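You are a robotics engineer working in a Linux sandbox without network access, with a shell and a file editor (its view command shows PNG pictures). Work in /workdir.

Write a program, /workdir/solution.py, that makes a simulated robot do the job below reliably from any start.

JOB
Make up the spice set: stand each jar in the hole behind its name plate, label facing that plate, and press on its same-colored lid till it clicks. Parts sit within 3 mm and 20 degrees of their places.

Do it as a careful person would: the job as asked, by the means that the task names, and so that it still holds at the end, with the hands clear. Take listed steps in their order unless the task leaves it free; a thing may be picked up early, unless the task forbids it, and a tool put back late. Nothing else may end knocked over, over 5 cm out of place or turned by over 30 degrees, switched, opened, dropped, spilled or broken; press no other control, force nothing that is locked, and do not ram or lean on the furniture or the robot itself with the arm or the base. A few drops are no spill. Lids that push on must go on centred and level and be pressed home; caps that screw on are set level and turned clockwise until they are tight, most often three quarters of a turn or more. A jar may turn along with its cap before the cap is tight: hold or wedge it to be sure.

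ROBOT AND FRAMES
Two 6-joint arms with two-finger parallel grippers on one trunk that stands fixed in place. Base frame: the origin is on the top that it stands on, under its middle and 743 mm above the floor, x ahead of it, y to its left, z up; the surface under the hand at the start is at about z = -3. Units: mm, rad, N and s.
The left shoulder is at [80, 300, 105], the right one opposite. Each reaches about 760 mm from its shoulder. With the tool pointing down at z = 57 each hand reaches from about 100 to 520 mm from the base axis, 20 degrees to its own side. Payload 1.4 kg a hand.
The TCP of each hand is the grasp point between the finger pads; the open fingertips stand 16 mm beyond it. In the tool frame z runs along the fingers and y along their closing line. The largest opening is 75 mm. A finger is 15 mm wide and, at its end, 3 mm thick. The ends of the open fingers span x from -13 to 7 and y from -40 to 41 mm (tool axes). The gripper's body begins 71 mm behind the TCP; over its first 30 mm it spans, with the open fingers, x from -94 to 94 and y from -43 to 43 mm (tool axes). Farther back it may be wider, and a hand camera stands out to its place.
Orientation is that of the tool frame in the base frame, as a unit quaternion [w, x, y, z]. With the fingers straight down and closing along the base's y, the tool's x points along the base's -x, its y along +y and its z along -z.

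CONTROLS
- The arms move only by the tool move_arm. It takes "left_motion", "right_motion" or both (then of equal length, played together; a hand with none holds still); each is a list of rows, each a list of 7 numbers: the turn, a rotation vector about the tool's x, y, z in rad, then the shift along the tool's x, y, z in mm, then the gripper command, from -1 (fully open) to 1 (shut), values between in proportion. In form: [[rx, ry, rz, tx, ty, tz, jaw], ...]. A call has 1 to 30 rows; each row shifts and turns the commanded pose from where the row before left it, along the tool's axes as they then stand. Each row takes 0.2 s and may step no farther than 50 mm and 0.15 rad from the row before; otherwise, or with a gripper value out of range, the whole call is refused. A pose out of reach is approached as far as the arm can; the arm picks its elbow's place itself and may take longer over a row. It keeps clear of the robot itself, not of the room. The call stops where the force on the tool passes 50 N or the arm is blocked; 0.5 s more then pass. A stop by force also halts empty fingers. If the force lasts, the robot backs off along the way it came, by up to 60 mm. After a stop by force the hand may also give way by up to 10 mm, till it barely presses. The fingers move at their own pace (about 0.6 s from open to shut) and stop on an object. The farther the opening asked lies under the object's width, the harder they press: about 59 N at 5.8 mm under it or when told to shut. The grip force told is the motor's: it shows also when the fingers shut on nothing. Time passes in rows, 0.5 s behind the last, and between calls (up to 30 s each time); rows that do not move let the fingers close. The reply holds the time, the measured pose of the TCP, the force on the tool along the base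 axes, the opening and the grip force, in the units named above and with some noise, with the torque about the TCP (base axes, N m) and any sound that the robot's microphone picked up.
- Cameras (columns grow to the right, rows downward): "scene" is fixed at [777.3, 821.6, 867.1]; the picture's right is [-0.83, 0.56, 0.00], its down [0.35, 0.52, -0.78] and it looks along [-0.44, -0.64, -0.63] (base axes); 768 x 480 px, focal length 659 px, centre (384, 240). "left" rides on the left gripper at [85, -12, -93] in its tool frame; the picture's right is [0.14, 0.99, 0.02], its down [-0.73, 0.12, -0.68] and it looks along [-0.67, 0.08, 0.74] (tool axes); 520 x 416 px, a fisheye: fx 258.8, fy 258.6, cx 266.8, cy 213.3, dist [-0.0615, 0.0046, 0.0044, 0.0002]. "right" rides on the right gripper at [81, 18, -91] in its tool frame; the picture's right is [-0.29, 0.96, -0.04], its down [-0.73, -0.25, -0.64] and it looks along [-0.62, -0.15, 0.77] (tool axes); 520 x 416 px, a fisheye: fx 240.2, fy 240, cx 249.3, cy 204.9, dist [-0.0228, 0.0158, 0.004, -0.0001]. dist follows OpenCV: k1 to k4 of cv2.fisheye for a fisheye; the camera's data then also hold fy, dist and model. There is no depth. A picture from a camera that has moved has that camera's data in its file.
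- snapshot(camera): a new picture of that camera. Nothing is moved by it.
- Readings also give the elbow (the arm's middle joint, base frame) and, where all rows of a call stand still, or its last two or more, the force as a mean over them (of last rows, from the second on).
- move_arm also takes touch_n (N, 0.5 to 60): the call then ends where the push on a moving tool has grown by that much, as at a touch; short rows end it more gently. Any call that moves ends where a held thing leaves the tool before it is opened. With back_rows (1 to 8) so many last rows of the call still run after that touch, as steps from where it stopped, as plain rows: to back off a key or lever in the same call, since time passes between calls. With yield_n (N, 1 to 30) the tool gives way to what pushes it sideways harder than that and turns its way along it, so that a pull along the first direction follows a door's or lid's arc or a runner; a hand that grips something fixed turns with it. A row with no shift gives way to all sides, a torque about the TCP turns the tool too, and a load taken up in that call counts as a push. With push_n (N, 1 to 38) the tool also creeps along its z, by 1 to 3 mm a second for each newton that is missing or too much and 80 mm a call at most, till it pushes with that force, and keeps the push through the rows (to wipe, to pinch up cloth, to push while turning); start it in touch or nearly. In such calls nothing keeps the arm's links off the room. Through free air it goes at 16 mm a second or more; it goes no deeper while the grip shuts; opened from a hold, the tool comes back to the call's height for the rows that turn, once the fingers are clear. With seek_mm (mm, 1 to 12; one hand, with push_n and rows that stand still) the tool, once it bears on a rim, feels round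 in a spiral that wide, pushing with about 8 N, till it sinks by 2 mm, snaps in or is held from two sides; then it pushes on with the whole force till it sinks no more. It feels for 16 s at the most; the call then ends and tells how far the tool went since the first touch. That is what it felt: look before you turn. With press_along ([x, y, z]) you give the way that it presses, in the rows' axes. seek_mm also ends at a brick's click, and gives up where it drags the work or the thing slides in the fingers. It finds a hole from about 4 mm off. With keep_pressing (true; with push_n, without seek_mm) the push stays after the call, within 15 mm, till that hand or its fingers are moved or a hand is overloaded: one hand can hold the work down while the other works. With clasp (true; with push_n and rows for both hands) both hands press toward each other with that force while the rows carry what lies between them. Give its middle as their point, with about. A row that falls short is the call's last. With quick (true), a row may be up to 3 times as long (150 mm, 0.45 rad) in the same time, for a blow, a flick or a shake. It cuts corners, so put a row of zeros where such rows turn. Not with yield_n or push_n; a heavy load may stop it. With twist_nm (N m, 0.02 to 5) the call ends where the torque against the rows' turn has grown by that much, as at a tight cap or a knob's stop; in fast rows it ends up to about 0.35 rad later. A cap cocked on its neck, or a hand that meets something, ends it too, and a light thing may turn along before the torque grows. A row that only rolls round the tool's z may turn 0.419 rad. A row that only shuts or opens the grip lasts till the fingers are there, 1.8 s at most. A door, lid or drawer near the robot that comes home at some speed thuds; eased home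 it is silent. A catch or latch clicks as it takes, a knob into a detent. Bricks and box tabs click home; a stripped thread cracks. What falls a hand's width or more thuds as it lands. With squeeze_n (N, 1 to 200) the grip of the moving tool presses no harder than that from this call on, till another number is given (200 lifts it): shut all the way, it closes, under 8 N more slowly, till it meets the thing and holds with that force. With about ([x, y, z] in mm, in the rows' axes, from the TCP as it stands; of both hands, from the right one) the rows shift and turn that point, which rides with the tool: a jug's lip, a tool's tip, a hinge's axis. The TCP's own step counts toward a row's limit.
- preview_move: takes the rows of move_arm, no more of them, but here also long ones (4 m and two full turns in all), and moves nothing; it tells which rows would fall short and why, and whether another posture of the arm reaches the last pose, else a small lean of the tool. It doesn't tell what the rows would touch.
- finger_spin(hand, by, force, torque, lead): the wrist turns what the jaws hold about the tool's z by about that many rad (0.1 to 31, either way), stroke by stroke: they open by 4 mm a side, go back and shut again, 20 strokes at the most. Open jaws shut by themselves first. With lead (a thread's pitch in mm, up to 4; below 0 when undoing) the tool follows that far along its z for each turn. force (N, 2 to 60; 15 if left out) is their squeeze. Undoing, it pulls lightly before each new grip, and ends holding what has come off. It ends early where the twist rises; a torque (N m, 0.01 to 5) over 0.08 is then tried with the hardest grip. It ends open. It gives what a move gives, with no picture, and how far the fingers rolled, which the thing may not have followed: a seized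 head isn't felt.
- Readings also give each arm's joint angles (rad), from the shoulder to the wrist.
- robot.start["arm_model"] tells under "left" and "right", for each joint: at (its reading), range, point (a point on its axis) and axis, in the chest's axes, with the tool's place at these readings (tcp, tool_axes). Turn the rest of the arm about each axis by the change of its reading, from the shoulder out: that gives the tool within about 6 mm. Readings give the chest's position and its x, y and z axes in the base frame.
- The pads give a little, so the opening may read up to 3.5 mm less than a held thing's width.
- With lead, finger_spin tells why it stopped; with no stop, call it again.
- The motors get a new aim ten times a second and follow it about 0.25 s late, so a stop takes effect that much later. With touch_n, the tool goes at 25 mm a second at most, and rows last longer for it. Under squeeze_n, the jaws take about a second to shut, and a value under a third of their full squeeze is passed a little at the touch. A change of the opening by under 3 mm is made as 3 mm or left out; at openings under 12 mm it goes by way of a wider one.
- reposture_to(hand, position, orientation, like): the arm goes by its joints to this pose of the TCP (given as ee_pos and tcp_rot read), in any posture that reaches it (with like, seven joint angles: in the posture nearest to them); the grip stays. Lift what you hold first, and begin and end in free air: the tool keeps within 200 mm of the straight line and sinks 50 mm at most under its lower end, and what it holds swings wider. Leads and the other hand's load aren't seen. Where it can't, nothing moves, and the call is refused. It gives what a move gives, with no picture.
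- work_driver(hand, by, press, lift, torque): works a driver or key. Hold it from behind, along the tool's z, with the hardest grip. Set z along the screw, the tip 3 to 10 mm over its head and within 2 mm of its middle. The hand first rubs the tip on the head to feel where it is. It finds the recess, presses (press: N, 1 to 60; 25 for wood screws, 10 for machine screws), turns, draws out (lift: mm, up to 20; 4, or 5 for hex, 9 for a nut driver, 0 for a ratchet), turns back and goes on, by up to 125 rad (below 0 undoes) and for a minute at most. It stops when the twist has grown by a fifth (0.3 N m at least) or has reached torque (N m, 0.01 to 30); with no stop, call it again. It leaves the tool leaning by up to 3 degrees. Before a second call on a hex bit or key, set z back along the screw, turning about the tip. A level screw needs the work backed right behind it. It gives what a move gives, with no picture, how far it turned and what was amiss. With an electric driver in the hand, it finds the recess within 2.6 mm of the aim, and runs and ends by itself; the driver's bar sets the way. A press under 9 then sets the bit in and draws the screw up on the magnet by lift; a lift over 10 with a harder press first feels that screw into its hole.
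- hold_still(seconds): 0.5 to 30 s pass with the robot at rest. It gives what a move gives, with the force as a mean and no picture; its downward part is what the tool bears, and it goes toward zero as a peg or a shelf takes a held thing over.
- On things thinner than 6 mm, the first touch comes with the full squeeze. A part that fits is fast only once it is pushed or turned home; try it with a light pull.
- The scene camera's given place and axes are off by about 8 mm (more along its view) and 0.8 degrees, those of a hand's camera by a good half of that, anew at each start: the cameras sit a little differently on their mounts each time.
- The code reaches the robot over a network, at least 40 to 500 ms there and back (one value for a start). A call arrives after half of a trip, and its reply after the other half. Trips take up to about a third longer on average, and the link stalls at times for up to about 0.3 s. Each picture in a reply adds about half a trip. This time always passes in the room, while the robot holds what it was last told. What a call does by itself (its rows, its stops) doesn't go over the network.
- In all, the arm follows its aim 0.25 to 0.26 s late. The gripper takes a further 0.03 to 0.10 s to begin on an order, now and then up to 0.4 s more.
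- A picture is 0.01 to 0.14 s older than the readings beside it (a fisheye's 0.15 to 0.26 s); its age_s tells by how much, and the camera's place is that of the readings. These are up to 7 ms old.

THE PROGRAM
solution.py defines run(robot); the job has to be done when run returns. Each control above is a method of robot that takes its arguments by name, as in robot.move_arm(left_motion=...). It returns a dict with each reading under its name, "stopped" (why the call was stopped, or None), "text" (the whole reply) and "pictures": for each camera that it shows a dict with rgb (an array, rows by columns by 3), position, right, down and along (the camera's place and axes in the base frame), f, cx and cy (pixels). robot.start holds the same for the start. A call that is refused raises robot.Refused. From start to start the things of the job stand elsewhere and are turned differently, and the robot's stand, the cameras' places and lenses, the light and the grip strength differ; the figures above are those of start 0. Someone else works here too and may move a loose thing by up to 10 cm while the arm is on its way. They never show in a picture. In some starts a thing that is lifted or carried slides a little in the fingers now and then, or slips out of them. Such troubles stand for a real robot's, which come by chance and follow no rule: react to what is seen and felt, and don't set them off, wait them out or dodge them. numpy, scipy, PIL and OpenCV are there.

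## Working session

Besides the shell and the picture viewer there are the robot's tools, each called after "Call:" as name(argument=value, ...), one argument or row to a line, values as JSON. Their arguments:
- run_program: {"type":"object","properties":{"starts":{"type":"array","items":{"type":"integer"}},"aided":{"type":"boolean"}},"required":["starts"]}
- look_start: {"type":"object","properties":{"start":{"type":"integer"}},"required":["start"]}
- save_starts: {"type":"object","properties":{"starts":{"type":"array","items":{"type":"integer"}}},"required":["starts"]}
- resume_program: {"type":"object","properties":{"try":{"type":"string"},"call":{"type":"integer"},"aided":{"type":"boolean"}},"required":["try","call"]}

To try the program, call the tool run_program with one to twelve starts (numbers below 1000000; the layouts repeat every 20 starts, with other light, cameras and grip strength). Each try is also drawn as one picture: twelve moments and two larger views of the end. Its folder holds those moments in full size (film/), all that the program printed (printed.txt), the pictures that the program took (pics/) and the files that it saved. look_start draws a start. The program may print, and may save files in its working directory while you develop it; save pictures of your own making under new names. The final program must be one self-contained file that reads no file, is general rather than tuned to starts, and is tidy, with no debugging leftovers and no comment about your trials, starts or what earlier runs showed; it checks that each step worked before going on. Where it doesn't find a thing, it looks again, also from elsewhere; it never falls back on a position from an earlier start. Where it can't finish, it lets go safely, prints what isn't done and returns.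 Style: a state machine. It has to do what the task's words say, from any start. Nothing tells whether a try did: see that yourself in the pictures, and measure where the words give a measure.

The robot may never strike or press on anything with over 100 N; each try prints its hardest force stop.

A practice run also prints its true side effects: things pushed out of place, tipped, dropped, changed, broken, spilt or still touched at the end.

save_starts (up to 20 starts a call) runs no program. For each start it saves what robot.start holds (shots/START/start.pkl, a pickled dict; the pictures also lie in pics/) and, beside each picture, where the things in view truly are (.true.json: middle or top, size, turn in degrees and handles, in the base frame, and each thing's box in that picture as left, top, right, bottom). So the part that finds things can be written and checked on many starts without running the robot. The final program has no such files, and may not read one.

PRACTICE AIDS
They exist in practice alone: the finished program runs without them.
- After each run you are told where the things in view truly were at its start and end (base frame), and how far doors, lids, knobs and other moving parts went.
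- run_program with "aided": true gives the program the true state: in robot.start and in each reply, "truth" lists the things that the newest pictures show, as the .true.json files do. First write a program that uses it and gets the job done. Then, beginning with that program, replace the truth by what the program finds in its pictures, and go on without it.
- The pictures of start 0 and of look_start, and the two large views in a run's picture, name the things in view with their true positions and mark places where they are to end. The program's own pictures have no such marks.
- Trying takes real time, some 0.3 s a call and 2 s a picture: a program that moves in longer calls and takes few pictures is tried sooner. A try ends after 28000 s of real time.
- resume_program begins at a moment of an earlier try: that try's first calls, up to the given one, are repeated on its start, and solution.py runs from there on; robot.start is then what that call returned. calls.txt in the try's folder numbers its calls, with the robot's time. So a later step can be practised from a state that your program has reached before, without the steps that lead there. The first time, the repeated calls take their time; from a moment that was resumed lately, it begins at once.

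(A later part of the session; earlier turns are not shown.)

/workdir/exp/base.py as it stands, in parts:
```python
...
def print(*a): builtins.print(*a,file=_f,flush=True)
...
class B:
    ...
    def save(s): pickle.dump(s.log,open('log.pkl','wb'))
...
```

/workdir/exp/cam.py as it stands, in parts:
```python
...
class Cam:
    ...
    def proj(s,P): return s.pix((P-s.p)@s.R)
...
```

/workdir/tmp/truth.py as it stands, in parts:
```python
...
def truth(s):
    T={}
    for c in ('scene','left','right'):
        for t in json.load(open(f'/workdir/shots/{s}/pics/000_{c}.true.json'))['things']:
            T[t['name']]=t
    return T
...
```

View /workdir/tmp/a.png

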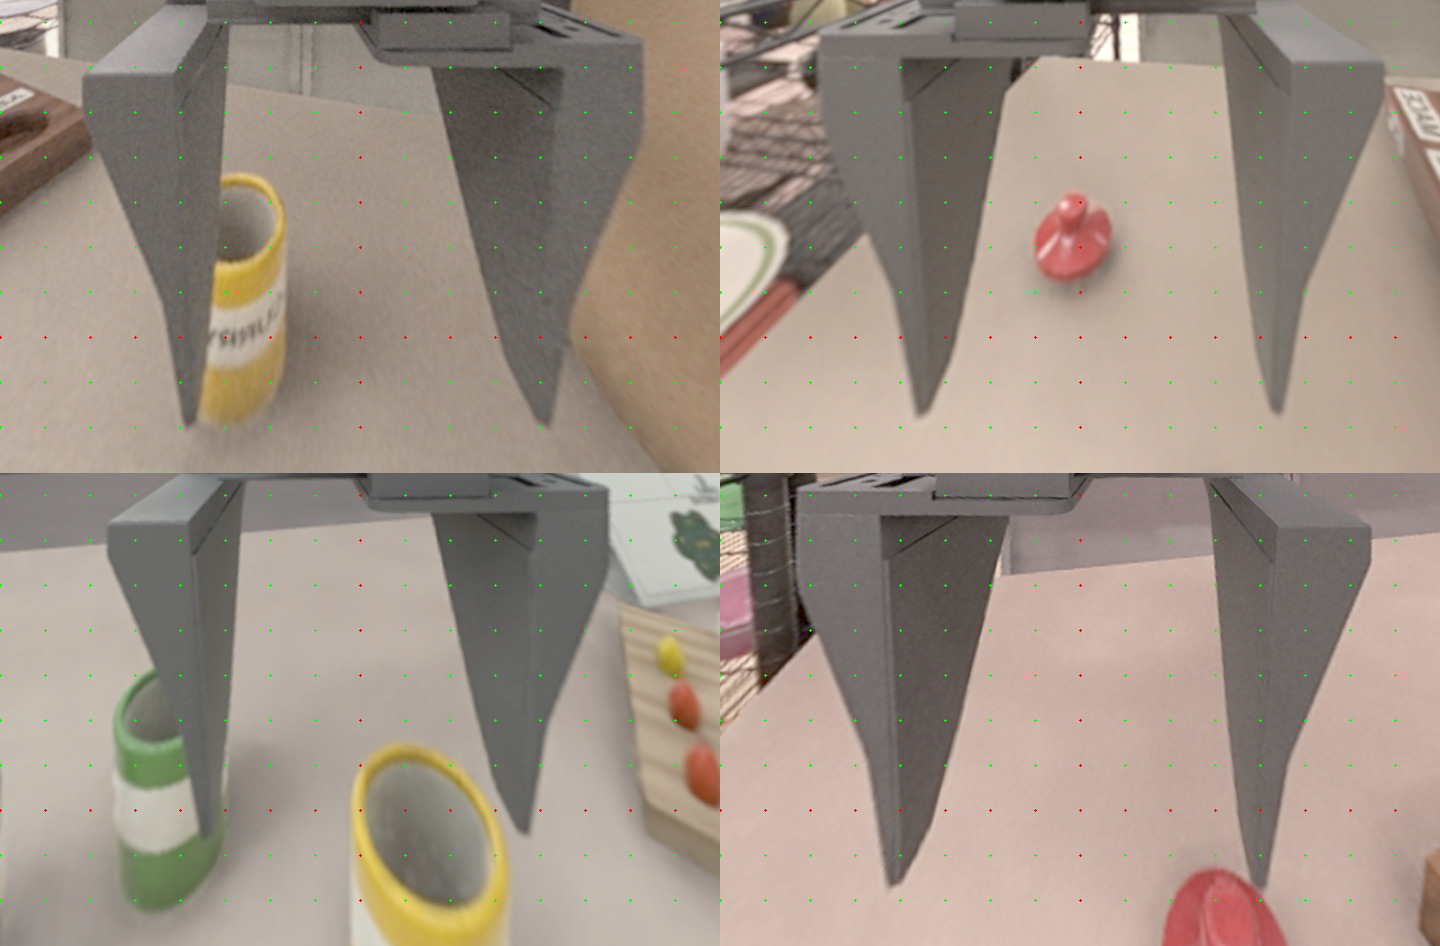

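```bash
cd /workdir; cat > exp/edge.py <<'E'
import sys;sys.path.insert(0,'/workdir/exp')
from cam import *
import pickle
from PIL import Image
from scipy.optimize import least_squares
np.set_printoptions(precision=2,suppress=True,linewidth=220)
def sample(img,uv):
    uv=uv.astype(np.float32);return cv2.remap(img,uv[...,0],uv[...,1],cv2.INTER_LINEAR)
def normals(c,X,T,O):
    u=c.proj(X);t=c.proj(X+T*.1)-u;n=np.stack([t[:,1],-t[:,0]],1);n/=np.linalg.norm(n,axis=1,keepdims=True)+1e-12
    n*=np.sign(((c.proj(X+O*.1)-u)*n).sum(1))[:,None];return u,n
def search(img,u,n,reach,member):
    k=int(reach*2)+5;t=np.arange(-k,k+1)*.5
    P=sample(img,u[:,None]+n[:,None]*t[None,:,None]);m=member(P)
    g=np.linalg.norm(P[:,6:-2]-P[:,2:-6],axis=2);pol=np.clip(m[:,:-8]-m[:,8:],0,1);t=t[4:-4]
    peak=(g[:,1:-1]>=g[:,:-2])&(g[:,1:-1]>=g[:,2:])
    sc=np.minimum(g,60)[:,1:-1]*pol[:,1:-1]*peak*np.exp(-.5*(t[1:-1]/reach)**2)
    j=sc.argmax(1)+1;i=np.arange(len(u));a,b,cc=g[i,j-1],g[i,j],g[i,j+1]
    off=t[j]+.25*(a-cc)/np.minimum(a-2*b+cc,-1e-6)
    return off,(sc.max(1)>0)&(pol[i,j]>.25)&(b>10)
E
cat > exp/fing.py <<'E'
from edge import *
V=[]
def add(pic,d,h):
    c=Cam(pic);R=Ro.from_quat(d[h+'_tcp_rot'],scalar_first=True).as_matrix()
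    c.p=R.T@(c.p-d[h+'_ee_pos']);c.R=R.T@c.R;c.p0=c.p.copy();c.R0=c.R.copy();c.img=cv2.GaussianBlur(c.rgb.astype(np.float32),(0,0),.6);c.h=d[h+'_width']/2;V.append(c)
for s in range(20):
    d=pickle.load(open(f'shots/{s}/start.pkl','rb'))
    for h in('left','right'): add(d['pictures'][h],d,h)
def model(g,h):
    xa,ta,xb,tb,zb,xc,tc,xd,xe,y0,ye=g
    X=[];T=[];O=[]
    for s in(-1,1):
        A=(xa,ta,16);B=(xb,tb,zb);C=(xc,tc,-48);I=(xa,y0,16);D=(xd,y0,16);E=(xe,ye,-30)
        for a,b,n,o in((A,B,10,(0,1,0)),(B,C,12,(0,1,0)),(I,D,4,(0,-1,0)),(D,E,14,(0,-1,0))):
            a=(np.array(a)+[0,h,0])*[1,s,1];b=(np.array(b)+[0,h,0])*[1,s,1]
            for t in (np.arange(n)+.7)/(n+.4): X.append(a+t*(b-a));T.append((b-a)/np.linalg.norm(b-a));O.append(np.array(o)*s)
    return np.array(X),np.array(T),np.array(O)
g0=np.array([6,1.5,6,7,-11,6,22.5,-6,-45,0,0.]);g=g0.copy()
for c in V:
    X,T,O=model(g,c.h);best=(-1e9,)
    lum=np.log(cv2.GaussianBlur(c.img.max(2),(0,0),1)+10)
    for dy in np.arange(-12,12.1,1):
        for dz in np.arange(-14,14.1,1.5):
            c.p=c.p0+c.R0[:,0]*dy+c.R0[:,1]*dz;u,n=normals(c,X,T,O)
            sc=np.clip(sample(lum,(u+2.5*n)[None])-sample(lum,(u-2.5*n)[None]),-.2,.7).sum()
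            if sc>best[0]: best=(sc,c.p)
    c.p=best[1];c.e=np.r_[c.p-c.p0,0,0,0]
    c.col=np.median(sample(c.img,c.proj(np.array([[[6,s*(c.h+y),z] for s in(-1,1) for y in(3,5) for z in(-15,-20,-25,-30)]]))).reshape(-1,3),0)
def setc(c,e): c.p=c.p0+e[:3];c.R=Ro.from_rotvec(e[3:]).as_matrix()@c.R0
sig=np.array([4,4,4,.006,.006,.006])
for it,reach in enumerate((6,4,3,2,2)):
    for c in V:
        setc(c,c.e);X,T,O=model(g,c.h);u,n=normals(c,X,T,O)
        off,ok=search(c.img,u,n,reach,lambda P:1-np.clip(np.log((P.max(-1)+5)/(c.col.max()+5)),0,.8)/.8);c.m=(u+n*off[:,None],n,ok)
    def res(x):
        X=model(x[:11],37.47)[0];r=[(x[:11]-g0)/[.5,2,3,2,5,4,3,3,10,2,2]]
        for i,c in enumerate(V):
            e=x[11+6*i:17+6*i];setc(c,e);u,n,ok=c.m;d=((c.proj(X)-u)*n).sum(1)*ok/.4;r+=[d/(1+d*d/4)**.25,e/sig]
        return np.concatenate(r)
    x=np.r_[g,np.concatenate([c.e for c in V])]
    S=np.zeros((11+86*40,len(x)));S[:,:11]=1
    for i in range(40): S[11+86*i:97+86*i,11+6*i:17+6*i]=1
    o=least_squares(res,x,jac_sparsity=S,x_scale=np.r_[np.ones(11),np.tile(sig,40)],max_nfev=30);g=o.x[:11]
    for i,c in enumerate(V): c.e=o.x[11+6*i:17+6*i]
    print(g,np.std(o.fun)*.4,np.mean([c.m[2].mean() for c in V]))
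E=np.array([c.e for c in V]);E[:,3:]*=57.3;print(E.mean(0),E.std(0));print(np.array([c.R0.T@c.e[:3] for c in V]).std(0));print(E[[0,1,6,7,28,29]])
print(np.array([c.col for c in V])[::4].T)
E
python3 exp/fing.py
```

```text
[  5.94   3.12   5.89   8.06 -10.62   5.58  23.93  -6.63 -48.19   0.08   2.28] 0.2886044972143195 0.8800000000000001
[  5.94   3.26   5.74   8.11 -10.32   5.36  24.22  -6.59 -48.76   0.18   2.6 ] 0.2447822988123466 0.9453125
[  5.94   3.25   5.74   8.12 -10.34   5.36  24.21  -6.59 -48.66   0.18   2.6 ] 0.22349571228579973 0.9478125000000001
[  5.94   3.25   5.73   8.11 -10.34   5.37  24.19  -6.61 -48.61   0.18   2.59] 0.22059890675255445 0.9471874999999998
[  5.94   3.25   5.75   8.11 -10.35   5.37  24.19  -6.6  -48.6    0.18   2.59] 0.21846815955710844 0.946875
[ 0.15 -1.23  0.74 -0.1   0.02 -0.08] [4.25 2.49 4.75 0.3  0.23 0.3 ]
[2.31 3.   5.77]
[[ 3.36 -2.82 -0.83 -0.11 -0.24  0.15]
 [-7.67 -1.89  3.37 -0.36  0.08 -0.02]
 [ 5.17  0.39 -8.34 -0.11 -0.1  -0.31]
 [-6.37 -0.09 -0.01  0.12 -0.17 -0.21]
 [ 2.52 -0.67  1.03  0.   -0.05 -0.32]
 [-1.03 -2.82 -4.94  0.13  0.15 -0.73]]
[[41.05 51.93 58.1  47.38 56.45 49.29 64.87 59.36 61.45 60.22]
 [41.48 47.85 56.69 48.37 51.86 44.49 65.78 51.04 58.78 55.63]
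 [41.67 43.99 57.79 46.54 47.8  42.81 62.06 45.48 51.7  50.28]]
```

```bash
cd /workdir; cat > exp/pnp.py <<'E'
from edge import *
NAMES=dict(basil='green',chili='red',curry='yellow',sage='blue',clove='black',mace='pink')
G0=dict(jr=21.7,jz=61.3,ir=18.3,iz=61.6,b1=43.,b0=20.,fr=21.8,fz=.6,sr=22.,lr=21.8,lz0=7.5,lr1=21.6,lz1=11.5,kr=7.6,kz=29.2,pw=32.,ph=10.,py=14.,hr=24.5,hy=54.5,px=76.,pp=88.)
def ring(r,z,n=36):
    a=(np.arange(n)+.5)*2*np.pi/n;e=np.stack([np.cos(a),np.sin(a),0*a],1)
    return e*r+[0,0,z],np.stack([-e[:,1],e[:,0],0*a],1),e
Z=np.array([0,0,1.])
def contour(kind,eye,g,G=None):
    """eye in the body's nominal frame; G decides visibility"""
    out=[]
    def add(X,T,O,m,tag): out.append((X[m],np.broadcast_to(T,X.shape)[m],np.broadcast_to(O,X.shape)[m],np.full(m.sum(),tag)))
    d=np.hypot(*eye[:2]);e=ring(1,0)[2];face=(e@eye-22)/max(d,30)
    if kind=='jar':
        X,T,_=ring(g['jr'],g['jz']);add(X,T,e,face<-.1,0)
        X,T,_=ring(g['ir'],g['iz']);add(X,T,-e,face>.05,1)
        steep=(e@eye-22)/np.linalg.norm(eye-[0,0,30])>.2
        X,T,_=ring(22,g['b1']);add(X,T,-Z,steep,2)
        X,T,_=ring(22,g['b0']);add(X,T,Z,steep,3)
        X,T,_=ring(g['fr'],g['fz']);add(X,T,e,steep,4)
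        if d>40:
            for s in(-1,1):
                a=np.arctan2(eye[1],eye[0])+s*np.arccos(22/d);o=np.array([np.cos(a),np.sin(a),0])
                X=o*g['sr']+np.outer([5,10,15,47,52,57],Z);add(X,Z,o,np.ones(6,bool),5)
    elif kind=='lid':
        X,T,_=ring(g['lr'],g['lz0']);add(X,T,e,face>.05,6)
        X0=ring(22,11.5)[0];v=eye-X0;t=np.clip(-(X0[:,:2]*v[:,:2]).sum(1)/(v[:,:2]**2).sum(1),0,18.5/v[:,2])
        free=np.linalg.norm((X0+v*t[:,None])[:,:2],axis=1)>11
        X,T,_=ring(g['lr1'],g['lz1']);add(X,T,e,(face<-.05)&free&((v*(e*.42+Z)).sum(1)>10),7)
        X0=ring(8,29.5)[0];v=X0-eye;beyond=np.linalg.norm((X0-v*(18/v[:,2:]))[:,:2],axis=1)>25
        X,T,_=ring(g['kr'],g['kz']);add(X,T,e,(e@eye<0)&beyond&(np.arange(36)%3==0),8)
    else:
        for i in(-1,0,1):
            for j in(0,-1):
                c=np.array([i*g['px'],g['py']+j*g['pp'],32])
                for s in(-1,1):
                    add(c+np.outer(np.linspace(-27,27,7),[1,0,0])+[0,s*g['ph'],0],[1.,0,0],[0,s,0.],np.ones(7,bool),9)
                    add(c+np.outer([-6,0,6],[0,1,0])+[s*g['pw'],0,0],[0,1.,0],[s,0,0.],np.ones(3,bool),9)
                c=np.array([i*g['px'],g['hy']+j*g['pp'],0]);X,T,e=ring(g['hr'],32,24);v=eye-[i*76,54.5+j*88,32]
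                add(X+c,T,-e,e@v/np.linalg.norm(v)<-.2,10)
    return [np.concatenate(a) for a in zip(*out)]
PROTO=dict(green=(-.45,.5),red=(1.1,.15),yellow=(.2,1.3),blue=(-.5,-.55),pink=(.42,-.17))
def member(col,wb):
    def f(P):
        L=np.log(P/wb+10);ab=np.stack([L[...,0]-L[...,1],L[...,1]-L[...,2]],-1)
        if col=='black': return -L.max(-1)/.8
        if col=='rack': return L.min(-1)/.7
        p=np.array(PROTO[col]);n=np.linalg.norm(p);return np.clip((ab@p-np.abs(ab@[p[1],-p[0]]))/n/n,0,1)
    return f
def bodies(truth,sc):
    B=[]
    for t in truth.values():
        n=t['name'].split()
        if n[-1]=='rack':k,col='rack','rack'
        elif n[-1]=='jar':k,col='jar',NAMES[n[0]]
        elif n[-2:]==['jar','lid']:k,col='lid',n[0]
        else: continue
        B.append(dict(kind=k,col=col,p=np.array([*t['centre'][:2],t['foot_top_z'][0]]),R=Ro.from_euler('z',t['yaw'],degrees=True).as_matrix(),s=sc))
    return B
def hidden(X,eye,B,me):
    h=np.zeros(len(X),bool);v=eye-X
    for b in B:
        if b is me: continue
        top=b['p'][2]+dict(jar=64,lid=25,rack=33)[b['kind']]*b['s'];tm=(top-X[:,2])/v[:,2]
        if b['kind']=='rack':
            q=(X+v*tm[:,None]-b['p'])@b['R']/b['s'];h|=(tm>0)&(abs(q[:,0])<118)&(abs(q[:,1])<92)
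        else:
            w=X[:,:2]-b['p'][:2];t=np.clip(-(w*v[:,:2]).sum(1)/(v[:,:2]**2).sum(1),0,np.maximum(tm,0));h|=(tm>0)&(np.linalg.norm(w+v[:,:2]*t[:,None],axis=1)<25*b['s'])
    return h
def fmask(c,tp,tR,half):
    m=np.zeros(c.rgb.shape[:2],np.uint8)
    for s in(-1,1):
        lv=[(16,-7,3.3),(-10,-30,8.1),(-48,-62,24.2),(-70,-95,25)]
        for a,b in zip(lv,lv[1:]):
            P=np.array([[x,s*(half+y),z] for z,xb,t in(a,b) for x in(6,xb) for y in(0,t)])
            cv2.fillConvexPoly(m,cv2.convexHull(c.proj(P@tR.T+tp).astype(np.int32)),1)
    P=np.array([[6,y,-57] for y in range(-60,61,20)]);cv2.fillPoly(m,[np.vstack([c.proj(P@tR.T+tp),[[450,420],[70,420]]]).astype(np.int32)],1)
    yy,xx=np.mgrid[:416,:520];m[np.hypot(xx-260,yy-208)>250]=1;m[[0,-1]]=1;m[:,[0,-1]]=1
    return cv2.dilate(m,np.ones((9,9),np.uint8))
def setpose(c,e):
    D=Ro.from_rotvec(e[3:]).as_matrix();c.tR=D@c.tR0;c.tp=c.tp0+e[:3];c.p=c.tp+c.tR@c.mp;c.R=c.tR@c.mR
def measure(c,g,reach):
    M=[]
    for bi,b in enumerate(c.B):
        if np.linalg.norm(b['p']-c.p)>(520 if b['kind']=='rack' else 420): continue
        eye=(c.p-b['p'])@b['R']/b['s']
        X,T,O,tag=contour(b['kind'],eye,g);X=X@b['R'].T*b['s']+b['p'];T=T@b['R'].T;O=O@b['R'].T
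        u,n=normals(c,X,T,O);ui=np.clip(u.round().astype(int),0,[519,415]);k=(c.mask[ui[:,1],ui[:,0]]==0)&~hidden(X,c.p,c.B,b)
        if k.sum()<4: continue
        off,ok=search(c.img,u[k],n[k],reach,member(b['col'],c.wb));idx=np.flatnonzero(k)[ok]
        M.append(dict(b=bi,eye=eye,idx=idx,X=X[idx],u=u[idx]+n[idx]*off[ok,None],n=n[idx],tag=tag[idx],tot=k.sum()))
    return M
def fit(c,e,g,reaches):
    for reach in reaches:
        setpose(c,e);M=measure(c,g,reach);X,u,n=[np.concatenate([m[k] for m in M]) for k in'Xun']
        def res(e): setpose(c,e);return np.r_[((c.proj(X)-u)*n).sum(1),e/[6,6,6,.1,.1,.1]*reach/2]
        e=least_squares(res,e,loss='cauchy',f_scale=reach/3,x_scale=[1,1,1,.005,.005,.005],max_nfev=15).x
    r=res(e)[:-6];c.M=M;return e,(abs(r)<1).sum()/sum(m['tot'] for m in M),np.median(abs(r))
def load(run,s,mount):
    sys.path.insert(0,'/workdir/tmp');from truth import truth
    T=truth(s);sc=T['wooden spice rack']['size'][0]/228;C=[]
    for e in pickle.load(open(f'/workdir/runs/{run}/log.pkl','rb')):
        for t in e['truth']: T[t['name']]=t
        h=e['cam']
        if h=='scene' or e['tag']: continue
        c=Cam(e['pic']);r=e['read'];c.h=h;c.tp0=np.array(r[h+'_ee_pos']);c.tR0=Ro.from_quat(r[h+'_tcp_rot'],scalar_first=True).as_matrix();c.q=np.array(r[h+'_joint angles'])[[0,1,3,4,5,6]]
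        c.p0=c.p;c.R0=c.R
        m=np.array(mount[h]);c.mp=c.tR0.T@(c.p-c.tp0)+m[:3];c.mR=Ro.from_rotvec(np.radians(m[3:])).as_matrix()@c.tR0.T@c.R
        setpose(c,np.zeros(6));c.img=cv2.GaussianBlur(c.rgb.astype(np.float32),(0,0),.6);c.mask=fmask(c,c.tp,c.tR,37.5);c.B=bodies(T,sc)
        col=np.median(sample(c.img,c.proj(np.array([[[6,s*(37.5+y),z] for s in(-1,1) for y in(3,5,7) for z in(-20,-25,-30,-35,-40)]])@c.tR.T+c.tp)).reshape(-1,3),0);c.wb=col/col.mean();c.fcol=col
        C.append(c)
    return C
def draw(c):
    im=cv2.resize(c.rgb,None,fx=2,fy=2,interpolation=cv2.INTER_CUBIC)
    for m in c.M:
        for u in c.proj(m['X']): cv2.circle(im,tuple((u*2+.5).round().astype(int)),1,(0,255,255),-1)
    return im
if __name__=='__main__':
    ALL=[]
    for run,s,mount in(('003_start0',0,dict(left=[3.36,-2.82,-.83,-.11,-.24,.15],right=[-7.67,-1.89,3.37,-.36,.08,0])),('003_start3',3,dict(left=[5.17,.39,-8.34,-.11,-.1,-.31],right=[-6.37,-.09,0,.12,-.17,-.21])),('003_start14',14,dict(left=[2.52,-.67,1.03,0,-.05,-.32],right=[-1.03,-2.82,-4.94,.13,.15,-.73]))):
        C=load(run,s,mount);e=np.zeros(6)
        for i,c in enumerate(C):
            e=max([fit(c,e0,G0,(12,8,5,3)) for e0 in(e,np.zeros(6))],key=lambda a:a[1])[0]
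            e,fr,med=fit(c,e,G0,(2,));c.e=e;c.fr=fr
        print(s,np.array([c.fr for c in C]));ALL.append(C)
    pickle.dump(ALL,open('tmp/pnp.pkl','wb'))
E
time python3 exp/pnp.py
```

```text
0 [0.54 0.45 0.82 0.63 0.67 0.71 0.86 0.72 0.68 0.64 0.51 0.94 0.65 0.67 0.77 0.76 0.62 0.75 0.76 0.56 0.85 0.49 0.67 0.65 0.47 0.9  0.6  0.64 0.6  0.73 0.57 0.82 0.21 0.68 0.72 0.66 0.77 0.71 0.64 0.83 0.7  0.5  0.7
 0.89 0.73 0.61 0.7  0.77 0.72 0.69]
3 [0.49 0.5  0.81 0.73 0.94 0.65 0.82 0.75 0.79 0.7  0.64 0.87 0.61 0.6  0.8  0.73 0.72 0.63 0.9  0.57 0.93 0.56 0.69 0.59 0.61 0.83 0.91 0.81 0.81 0.8  0.94 0.89 0.19 0.83 0.76 0.91 0.94 0.54 0.82 0.86 0.8  0.69 0.89
 0.81 1.   0.26 0.62 0.79 0.83 0.84]
14 [0.49 0.51 0.85 0.57 0.92 0.49 0.75 0.62 0.67 0.56 0.53 0.81 0.69 0.53 0.62 0.61 0.58 0.59 0.8  0.45 0.91 0.43 0.68 0.49 0.53 0.92 0.66 0.64 0.51 0.83 0.61 0.91 0.45 0.74 0.64 0.72 0.81 0.72 0.73 0.83 0.74 0.55 0.8
 0.77 0.75 0.7  0.66 0.76 0.73 0.88]
real	0m17.296s
user	0m15.888s
sys	0m1.558s
```

```bash
cd /workdir; cat > exp/geo.py <<'E'
from pnp import *
ALL=pickle.load(open('tmp/pnp.pkl','rb'));g=dict(G0);keys=[k for k in g if k not in('px','pp')]
sg={k:1.5 for k in keys};sg.update(b1=5,b0=5,py=3,hy=3,lz0=3,lz1=3,kz=.4,jz=.4,fz=.6,iz=.4)
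# joint GN: geometry, per-picture poses, per-object offsets, scale, table height
for it,reach in enumerate((4,3,3,2,2,2)):
    Hs=np.diag([1/sg[k]**2 for k in keys]);bs=np.array([(G0[k]-g[k])/sg[k]**2 for k in keys]);back=[];tags=[];rs=[]
    for C in ALL:
        nk=len(keys);nl=13*2+3;H=np.zeros((nk+nl,nk+nl));bb=np.zeros(nk+nl)
        for c in C:
            c.e,c.fr,_=fit(c,c.e,g,(reach,));setpose(c,c.e)
            if c.fr<.4: continue
            J=[];r=[]
            for m in c.M:
                b=c.B[m['b']];X=m['X'];f=lambda X:((c.proj(X)-m['u'])*m['n']).sum(1);r0=f(X);G=np.stack([(f(X+d*.01)-r0)/.01 for d in np.eye(3)],1)
                j=np.zeros((len(X),nk+nl+6));X0=contour(b['kind'],m['eye'],g)[0][m['idx']]
                for a,k in enumerate(keys):
                    if dict(jar=a<9,lid=9<=a<15,rack=a>=15)[b['kind']]: j[:,a]=(((contour(b['kind'],m['eye'],{**g,k:g[k]+1})[0][m['idx']]-X0)@b['R'].T*b['s'])*G).sum(1)
                j[:,nk+2*m['b']:nk+2*m['b']+2]=G[:,:2];j[:,nk+26]=G[:,2];j[:,nk+27]=(G*(X-b['p'])).sum(1)/228
                if b['kind']=='rack': j[:,nk+28]=np.cross(X-b['p'],G)[:,2]/57.3
                j[:,-6:-3]=-G;j[:,-3:]=-np.cross(X-c.tp,G);J.append(j);r.append(r0);tags.append(m['tag']);rs.append(r0)
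            J=np.concatenate(J);r=np.concatenate(r);w=1/(1+(r/(reach/3))**2)/.8**2;h=J.T@(J*w[:,None]);v=-J.T@(r*w);c.cov=np.linalg.inv(h[-6:,-6:]+1e-9*np.eye(6));K=h[:-6,-6:]@c.cov
            H+=h[:-6,:-6]-K@h[-6:,:-6];bb+=v[:-6]-K@v[-6:]
        acc=getattr(C[0],'acc',np.zeros(nl));H[nk:,nk:]+=np.eye(nl)/.3**2;bb[nk:]-=acc/.3**2
        Hi=np.linalg.inv(H[nk:,nk:]);K=H[:nk,nk:]@Hi;Hs+=H[:nk,:nk]-K@H[nk:,:nk];bs+=bb[:nk]-K@bb[nk:];back.append((Hi,H[nk:,:nk],bb[nk:],acc))
    d=np.linalg.solve(Hs,bs)
    for k,x in zip(keys,d): g[k]+=x
    for C,(Hi,Hx,b_,acc) in zip(ALL,back):
        l=Hi@(b_-Hx@d);C[0].acc=acc+l
        for c in C:
            for i,b in enumerate(c.B):
                b['p']=b['p']+[l[2*i],l[2*i+1],l[26]];b['s']+=l[27]/228
                if b['kind']=='rack': b['R']=Ro.from_euler('z',l[28],degrees=True).as_matrix()@b['R']
    tags=np.concatenate(tags);rs=np.concatenate(rs)
print({k:round(float(v),2) for k,v in g.items()});print(np.array([np.median(abs(rs[tags==t]))*1.48 for t in range(11)]))
for C in ALL: print(np.median([c.fr for c in C]),C[0].acc[-3:],abs(C[0].acc).max())
pickle.dump(ALL,open('tmp/pnp2.pkl','wb'))
for c in ALL[0][:25:2]+ALL[2][25::2]: print(c.h[0],c.q,c.e[:3],np.degrees(c.e[3:]),np.degrees(c.tR0.T@c.e[3:]),'%.2f'%c.fr)
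Image.fromarray(np.hstack([draw(ALL[0][5])[:620,150:900],draw(ALL[2][30])[:620,150:900]])).save('tmp/a.png')
E
time python3 exp/geo.py
```

```text
{'jr': 21.81, 'jz': 61.77, 'ir': 18.22, 'iz': 62.71, 'b1': 49.95, 'b0': 26.56, 'fr': 20.85, 'fz': 2.39, 'sr': 20.76, 'lr': 20.83, 'lz0': 5.02, 'lr1': 21.59, 'lz1': 10.98, 'kr': 7.63, 'kz': 28.82, 'pw': 32.34, 'ph': 9.89, 'py': 15.06, 'hr': 24.3, 'hy': 55.1, 'px': 76.0, 'pp': 88.0}
[0.37 0.63 0.19 0.18 0.23 0.57 0.62 0.21 0.27 0.24 0.22]
0.8619163179916318 [-0.    0.27 -0.33] 0.6545542340286676
0.8796644388749653 [-0.   -0.02 -0.28] 0.5443590866915077
0.8424074118217285 [-0.    0.08  0.2 ] 0.3383792007699467
l [0.01 0.45 1.33 1.4  1.57 0.01] [-0.08  0.89  0.68] [ 1.64 -2.71 -2.87] [-1.74 -2.7   2.81] 0.80
l [ 0.47  0.39  1.34  1.06  1.15 -0.84] [ 0.82 -4.86  3.8 ] [ 0.8  -4.34 -1.5 ] [-3.02 -0.03  3.55] 0.96
l [ 0.6   0.29  1.3   1.27  1.23 -0.87] [ 0.87 -6.59  3.71] [ 0.25 -4.29 -1.8 ] [-3.12  0.03  3.46] 0.89
l [1.08 0.65 0.81 1.29 1.81 0.54] [-3.97 -9.67  3.16] [-0.18 -3.44 -1.73] [-0.57 -3.1   2.22] 0.92
l [ 0.88  0.11  1.48  1.27  1.52 -0.19] [ -1.96 -10.29   3.49] [-0.31 -3.92 -2.17] [-2.53 -2.14  3.02] 0.81
l [ 0.66 -0.14  1.93  1.24  1.55 -0.27] [ 0.61 -7.82  2.32] [-0.12 -3.78 -2.62] [-2.62 -2.37  2.94] 0.74
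l [0.68 0.46 1.06 1.22 1.71 0.31] [-3.55 -8.03  4.57] [ 0.84 -3.47 -2.03] [-0.93 -2.99  2.66] 0.87
l [1.05 0.58 1.03 1.24 1.78 0.64] [-3.27 -9.61  2.22] [-0.24 -3.3  -1.98] [-0.24 -3.14  2.23] 0.89
l [ 0.38  0.29  1.3   1.36  1.51 -0.31] [ 0.09 -3.89  3.78] [ 1.23 -3.48 -2.37] [-2.64 -1.9   2.94] 0.82
l [ 0.94  0.09  1.69  1.21  1.39 -0.87] [  0.37 -11.26   3.19] [-1.22 -3.91 -1.97] [-3.51 -0.2   2.88] 0.87
l [ 0.73  0.15  1.45  1.15  1.18 -0.75] [-0.56 -8.48  4.02] [-0.23 -4.49 -1.4 ] [-3.1  -0.28  3.53] 0.93
l [0.74 0.34 1.25 1.1  1.7  0.26] [-2.04 -6.22  5.08] [ 0.62 -3.57 -1.45] [-1.24 -2.95  2.24] 0.87
l [ 0.39 -0.03  1.85  1.32  1.58  0.02] [ 0.98 -3.19  0.81] [ 0.59 -3.4  -2.8 ] [-1.76 -2.99  2.77] 0.74
r [0.01 0.46 1.28 1.42 1.56 0.01] [ 1.54 -0.82  0.14] [-1.5   0.88  1.62] [ 1.55  0.88 -1.58] 0.91
r [ 1.    0.38  1.38  1.3   1.55 -0.23] [ 4.31 -4.73  0.12] [-2.27 -1.44  1.14] [ 2.01  1.65 -1.33] 0.91
r [0.46 0.06 1.71 1.23 1.99 1.24] [ 0.18 -2.46  0.34] [-2.42  0.23  1.17] [ 1.16 -1.57 -1.87] 0.83
r [ 0.34  0.43  1.05  1.32  1.42 -0.41] [-0.86 -1.12 -1.  ] [-2.37  0.09  0.78] [ 1.24  1.71 -1.32] 0.92
r [0.76 0.22 1.45 1.29 1.57 0.  ] [ 1.93 -3.66 -0.42] [-2.39 -0.9   1.16] [ 2.1   0.98 -1.58] 0.88
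r [0.68 0.08 1.78 1.31 1.55 0.9 ] [ 3.74 -5.52 -1.42] [-2.49 -0.86  1.35] [ 2.29 -1.4  -1.25] 0.82
r [0.74 0.02 1.77 1.15 1.7  0.6 ] [ 2.81 -5.13 -0.91] [-2.53 -0.78  0.91] [ 2.32 -0.45 -1.49] 0.87
r [0.35 0.08 1.62 1.41 1.59 0.43] [ 1.02 -3.06 -0.33] [-2.26 -0.04  1.32] [ 2.2  -0.23 -1.39] 0.84
r [ 0.89  0.62  0.77  1.34  1.36 -0.45] [ 2.38 -4.7  -2.49] [-2.5  -1.44  0.25] [ 1.58  2.17 -1.07] 0.87
r [0.46 0.1  1.61 1.34 1.62 0.51] [ 0.88 -2.68 -0.67] [-2.4  -0.18  1.35] [ 2.25 -0.29 -1.57] 0.82
r [0.93 0.45 1.13 1.42 1.61 0.24] [ 3.69 -4.67 -0.67] [-2.45 -1.42  0.94] [ 2.63  0.45 -1.34] 0.87
r [0.31 0.26 1.5  1.28 1.7  0.92] [-0.2  -1.3  -0.43] [-2.3   0.42  1.29] [ 1.88 -0.98 -1.63] 0.79
r [ 0.51 -0.11  1.92  1.23  1.52 -0.56] [ 1.7  -3.08  0.27] [-2.12 -0.42  1.34] [ 1.22  1.65 -1.51] 0.88
real	0m21.698s
user	0m37.567s
sys	0m0.975s
```

View /workdir/tmp/a.png

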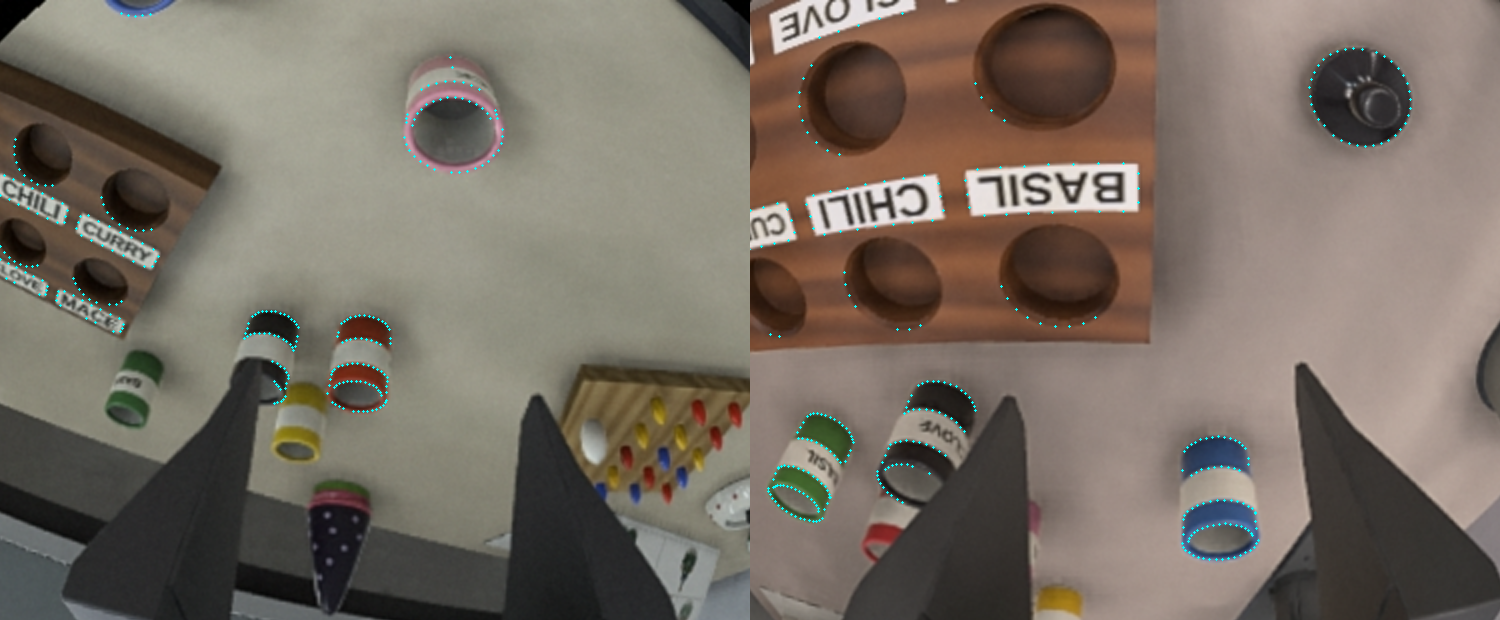

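```bash
cd /workdir; cat > exp/errm.py <<'E'
from pnp import *
ALL=pickle.load(open('tmp/pnp2.pkl','rb'))
d=pickle.load(open('shots/0/start.pkl','rb'))
def screws(h,q):
    m=d['arm_model'][h];R=np.eye(3);t=np.zeros(3);out=[]
    for k,i in enumerate((0,1,3,4,5,6)):
        a=np.array(m['axis'][i],float);p=np.array(m['point'][i]);out.append((R@a,R@p+t+[0,0,105]))
        Ri=Ro.from_rotvec(a/np.linalg.norm(a)*(q[k]-m['at'][i])).as_matrix();t=t+R@(p-Ri@p);R=R@Ri
    return out
def feats(c,prev,use):
    S=screws(c.h,c.q);J=np.array([np.r_[np.cross(a,c.tp0-p),a] for a,p in S]).T;dq=c.q-[0,.45,1.3,1.41,1.57,0];F=[]
    I=np.eye(6);T=np.zeros((6,6));T[:3,:3]=T[3:,3:]=c.tR0
    if 'o' in use:F.append(J*.03)
    if 'g' in use:F.append(J*dq*.02)
    if 'q' in use:F.append(J*dq**2*.01)
    if 'b' in use:F.append(I[:,:3]*10)
    if 'r' in use:F.append(I[:,3:]*.02)
    if 't' in use:F.append(T[:,:3]*8)
    if 'T' in use:F.append(T[:,3:]*.05)
    if 'k' in use:F.append(J*np.sign(c.q-prev.q)*.003)
    if 'w' in use:F.append(J*[np.cross(c.tp0-c.tR0[:,2]*120-c.tR0[:,0]*44-p,[0,0,-1])@a/300 for a,p in S]*.02)
    return np.hstack(F)
for use in ('o','ob','oT','ogT','ogb','ogtT','ogbtT','ogbrtT','ogqtT','ogtTk','ogtTw','ogqtTk','ogqbrtTkw'):
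    o=[];ev=0;rr=[]
    for C in ALL:
        for h in('left','right'):
            D=[c for c in C if c.h==h];A=[];y=[];FF=[]
            for p,c in zip(D[:1]+D,D):
                if c.fr<.6: continue
                F=feats(c,p,use);W=np.linalg.inv(np.linalg.cholesky(c.cov+np.diag([.2]*3+[.001]*3)**2));A.append(W@F);y.append(W@c.e);FF.append((F,c.e))
            A=np.vstack(A);y=np.concatenate(y);H=A.T@A+np.eye(A.shape[1]);x=np.linalg.solve(H,A.T@y);o.append(np.std(A@x-y));ev+=((A@x-y)**2).sum()+x@x+np.linalg.slogdet(H)[1]
            rr+=[F@x-e for F,e in FF]
            if use=='ogqtTk': print('   o',np.degrees(x[:6]*.03),'g',np.degrees(x[6:12]*.02),'q',np.degrees(x[12:18]*.01),'t',x[18:21]*8,'T',np.degrees(x[21:24]*.05),'k',np.degrees(x[24:]*.003))
    print(use,np.array(o),int(ev),np.median(np.abs(rr),0)*1.48*[1,1,1,57,57,57])
E
python3 exp/errm.py
```

```text
o [7.13 5.01 6.2  5.09 6.89 4.49] 32734 [1.6  2.87 1.29 0.33 0.37 0.23]
ob [2.56 3.51 2.72 2.38 4.03 2.68] 9047 [1.11 0.88 0.76 0.27 0.35 0.17]
oT [6.9  4.49 5.96 4.7  6.79 4.29] 29930 [1.64 2.57 1.23 0.37 0.35 0.19]
ogT [5.56 4.18 4.1  3.73 4.64 2.82] 17396 [1.33 1.41 0.88 0.33 0.24 0.27]
ogb [2.03 3.24 2.13 1.93 3.24 2.09] 6484 [0.64 0.84 0.71 0.24 0.22 0.17]
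ogtT [5.55 4.06 4.06 3.65 4.58 2.64] 16927 [1.3  1.36 0.86 0.34 0.24 0.28]
ogbtT [1.94 2.81 2.03 1.75 3.05 1.82] 5744 [0.53 0.66 0.69 0.25 0.22 0.16]
ogbrtT [1.78 2.32 1.65 1.47 2.19 1.58] 4150 [0.57 0.72 0.77 0.1  0.13 0.18]
ogqtT [5.27 3.99 3.9  3.53 4.39 2.57] 15970 [1.21 1.33 0.81 0.32 0.22 0.28]
ogtTk [5.01 3.77 3.6  3.49 4.25 2.4 ] 14627 [1.15 1.37 0.88 0.34 0.21 0.2 ]
ogtTw [5.51 4.02 3.83 3.51 4.53 2.57] 16342 [1.21 1.28 0.8  0.33 0.26 0.28]
   o [ 0.94 -0.85  0.26 -1.51  1.33  3.2 ] g [ 1.62  1.73  0.6   0.08 -1.03  0.17] q [-0.88  0.16 -0.38  2.56  0.6   0.16] t [1.05 3.49 2.17] T [-0.84 -0.36  4.67] k [-0.17 -0.01 -0.05  0.07  0.03 -0.13]
   o [-1.06 -0.28  1.53 -0.81 -1.79 -2.29] g [-0.48 -0.   -0.41 -1.77 -0.17  0.01] q [ 0.5  -0.66  0.27 -2.87 -0.61  0.03] t [-0.79  3.8  -3.25] T [-0.26 -0.52  3.69] k [-0.16 -0.08 -0.01  0.02 -0.05  0.01]
   o [ 0.47  1.33 -0.78  1.52  0.71 -2.71] g [-1.6  -0.89 -0.7  -1.29  0.49 -0.34] q [ 0.49  0.61  0.24 -2.2   1.26 -0.  ] t [-1.15  0.41 -2.77] T [0.32 0.04 1.1 ] k [-0.09  0.01  0.07 -0.03 -0.2   0.2 ]
   o [0.91 0.64 0.56 0.5  3.7  1.58] g [-1.48 -1.44 -0.81 -1.59  0.06  0.05] q [ 0.68 -0.87  0.64 -3.   -0.99 -0.13] t [-0.9   2.84 -4.27] T [-0.54 -0.17  3.47] k [-0.14 -0.02 -0.02 -0.01 -0.05 -0.07]
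   o [ 1.02 -1.24  1.12 -1.98  2.44  2.33] g [ 1.87  1.37  0.06 -0.28 -0.56  0.15] q [-0.9   0.09 -0.26  0.9   1.1   0.17] t [1.27 0.27 0.64] T [-0.59 -0.5   0.7 ] k [-0.14  0.04  0.02  0.   -0.1  -0.09]
   o [ 1.06  0.54  0.07  0.31  2.31 -0.11] g [-1.12 -0.29 -0.43 -0.97 -0.29  0.06] q [ 0.33  0.85 -0.01 -1.45 -0.43 -0.  ] t [-1.07 -0.08 -3.19] T [-0.14 -0.05 -0.83] k [-0.12 -0.02  0.02  0.01 -0.05  0.01]
ogqtTk [4.88 3.67 3.41 3.31 4.13 2.3 ] 13949 [0.94 1.34 0.8  0.32 0.21 0.21]
ogqbrtTkw [1.09 1.78 0.99 0.95 1.73 1.  ] 2961 [0.29 0.38 0.62 0.09 0.1  0.05]
```

```bash
cd /workdir; cat > exp/errm2.py <<'E'
from pnp import *
from scipy.optimize import minimize
ALL=pickle.load(open('tmp/pnp2.pkl','rb'))
d=pickle.load(open('shots/0/start.pkl','rb'))
def screws(h,q):
    m=d['arm_model'][h];R=np.eye(3);t=np.zeros(3);out=[]
    for k,i in enumerate((0,1,3,4,5,6)):
        a=np.array(m['axis'][i],float);p=np.array(m['point'][i]);out.append((R@a,R@p+t+[0,0,105],R))
        Ri=Ro.from_rotvec(a/np.linalg.norm(a)*(q[k]-m['at'][i])).as_matrix();t=t+R@(p-Ri@p);R=R@Ri
    return out
def feats(c,prev):
    S=screws(c.h,c.q);J=np.array([np.r_[np.cross(a,c.tp0-p),a] for a,p,_ in S]).T;dq=c.q-[0,.45,1.3,1.41,1.57,0];F={}
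    I=np.eye(6);T=np.zeros((6,6));T[:3,:3]=T[3:,3:]=c.tR0;home=np.array([396,297*(1 if c.h=='left' else -1),116])
    r=np.pi/180;J=J*r
    S0=screws(c.h,[0,.45,1.3,1.41,1.57,0]);J0=np.array([np.r_[np.cross(a,home-p),0,0,0] for a,p,_ in S0]).T*r
    F['o123']=(J-J0)[:,:3];F['o456']=(J-J0)[:,3:];F['g']=J*dq;F['q']=J*dq**2;F['c']=J*dq**3;F['b']=I[:,:3]
    F['br']=np.array([np.r_[np.cross(a,c.tp0-home),a] for a in np.eye(3)]).T*r
    F['t']=T[:,:3];F['T']=T[:,3:]*r;F['k']=J*np.sign(c.q-prev.q)
    F['w']=J*[np.cross(c.tp0-c.tR0[:,2]*120-c.tR0[:,0]*44-p,[0,0,-1])@a/300 for a,p,_ in S]
    F['lr']=np.array([np.r_[np.cross(a,c.tp0-p)-np.cross(a0,home-p0),a] for (_,p,R),(_,p0,R0) in zip(S[1:],S0[1:]) for a,a0 in zip(R.T,R0.T)]).T*r
    F['lt']=np.array([np.r_[a,0,0,0] for _,p,R in S[1:] for a in R.T]).T
    dp=(c.tp0-home)/300;F['pl']=np.hstack([I[:,:3]*x for x in dp]);F['rl']=np.hstack([I[:,3:]*x*r for x in dp]);F['wr']=I[:,3:]*r;F['or']=J*np.array([0,0,0,1,1,1])[:,None]
    return F,J
D=[]
for C in ALL:
    for h in('left','right'):
        L=[c for c in C if c.h==h];D.append([(*feats(c,p),c) for p,c in zip(L[:1]+L,L) if c.fr>.7])
keys=list(D[0][0][0])
from scipy.linalg import block_diag,cho_factor,cho_solve
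K=[]
for L in D:
    k=[(lambda A:A@A.T)(np.vstack([F[n] for F,_,_ in L])) for n in keys]
    k+=[block_diag(*[c.cov for _,_,c in L]),block_diag(*[J@J.T for _,J,c in L]),np.diag(np.tile([1.,1,1,0,0,0],len(L))),np.diag(np.tile([0,0,0,1.,1,1],len(L)))/57.3**2]
    K.append((np.array(k),np.concatenate([c.e for _,_,c in L])))
keys+=['cov','nJ','np','nr']
def f(l):
    v=np.exp(2*l);tot=0;g=0
    for k,y in K:
        S=np.tensordot(v,k,1);Si=np.linalg.inv(S);a=Si@y;tot+=y@a+np.linalg.slogdet(S)[1];g=g+2*v*np.tensordot(k,Si-np.outer(a,a),2)
    return tot,g
o=minimize(f,np.full(len(keys),-.7),jac=True,method='L-BFGS-B');print(o.fun,{k:round(float(np.exp(x)),3) for k,x in zip(keys,o.x)})
for k,y in K:
    Si=np.linalg.inv(np.tensordot(np.exp(2*o.x),k,1));a=Si@y;r=np.array([np.linalg.solve(Si[i:i+6,i:i+6],a[i:i+6]) for i in range(0,len(y),6)]);print(np.median(abs(r),0)*1.48*[1,1,1,57,57,57],abs(y.reshape(-1,6)).max(0)*[1,1,1,57,57,57])
E
OMP_NUM_THREADS=1 python3 exp/errm2.py
```

```text
-5240.758266783354 {'o123': 0.445, 'o456': 2.469, 'g': 0.044, 'q': 0.0, 'c': 0.0, 'b': 1.294, 'br': 0.664, 't': 1.197, 'T': 0.177, 'k': 0.057, 'w': 1.592, 'lr': 0.047, 'lt': 0.127, 'pl': 0.001, 'rl': 0.032, 'wr': 0.089, 'or': 0.0, 'cov': 0.592, 'nJ': 0.027, 'np': 0.177, 'nr': 0.03}
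[0.26 0.38 0.32 0.07 0.05 0.07] [ 5.7  11.26  5.63  1.63  4.47  2.85]
[0.24 0.23 0.19 0.06 0.08 0.03] [4.1  5.19 3.13 2.67 2.39 2.78]
[0.21 0.6  0.15 0.05 0.06 0.03] [ 6.89 10.25  5.6   4.44  2.58  3.68]
[0.43 0.39 0.3  0.08 0.1  0.09] [ 6.06 13.17  6.68  4.82  2.97  5.38]
[0.33 0.52 0.26 0.07 0.09 0.04] [ 7.07 10.2   4.74  1.69  4.33  1.28]
[0.4  0.4  0.21 0.07 0.06 0.05] [4.85 5.52 2.55 2.64 1.88 1.62]
```

```bash
cd /workdir; cat > exp/prof.py <<'E'
from pnp import *
ALL=pickle.load(open('tmp/pnp2.pkl','rb'))
tiles=[]
for kind in('jar','lid'):
  cand=[]
  for si,C in enumerate(ALL):
    for c in C:
        setpose(c,c.e)
        for m in c.M:
            b=c.B[m['b']];v=c.p-b['p'];el=np.degrees(np.arctan2(v[2],np.hypot(*v[:2])))
            if b['kind']==kind and c.fr>.8 and el<55 and m['tot']>(65 if kind=='jar' else 24): cand.append((np.linalg.norm(v),si,b['col'],c,b))
  cand.sort(key=lambda a:a[0]);seen=set()
  for d,si,col,c,b in cand:
    if col in seen or len(seen)>=4: continue
    seen.add(col);u0=c.proj(b['p']+[0,0,32 if kind=='jar' else 12]).round().astype(int)-38
    im=cv2.resize(cv2.getRectSubPix(c.rgb,(76,76),tuple(map(float,u0+37.5))),None,fx=5,fy=5,interpolation=cv2.INTER_CUBIC)
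    for r,z in ([(22,0),(22,62),(18,62),(22,50)] if kind=='jar' else [(22,7),(22,11),(8,30)]):
        for u in c.proj(ring(r,z)[0]*b['s']+b['p']): cv2.circle(im,tuple(((u-u0)*5+2).round().astype(int)),1,(0,255,255),-1)
    tiles.append(im)
Image.fromarray(np.vstack([np.hstack(tiles[:4]),np.hstack(tiles[4:8])])).save('tmp/a.png')
E
python3 exp/prof.py
```

```text
(no output)
```

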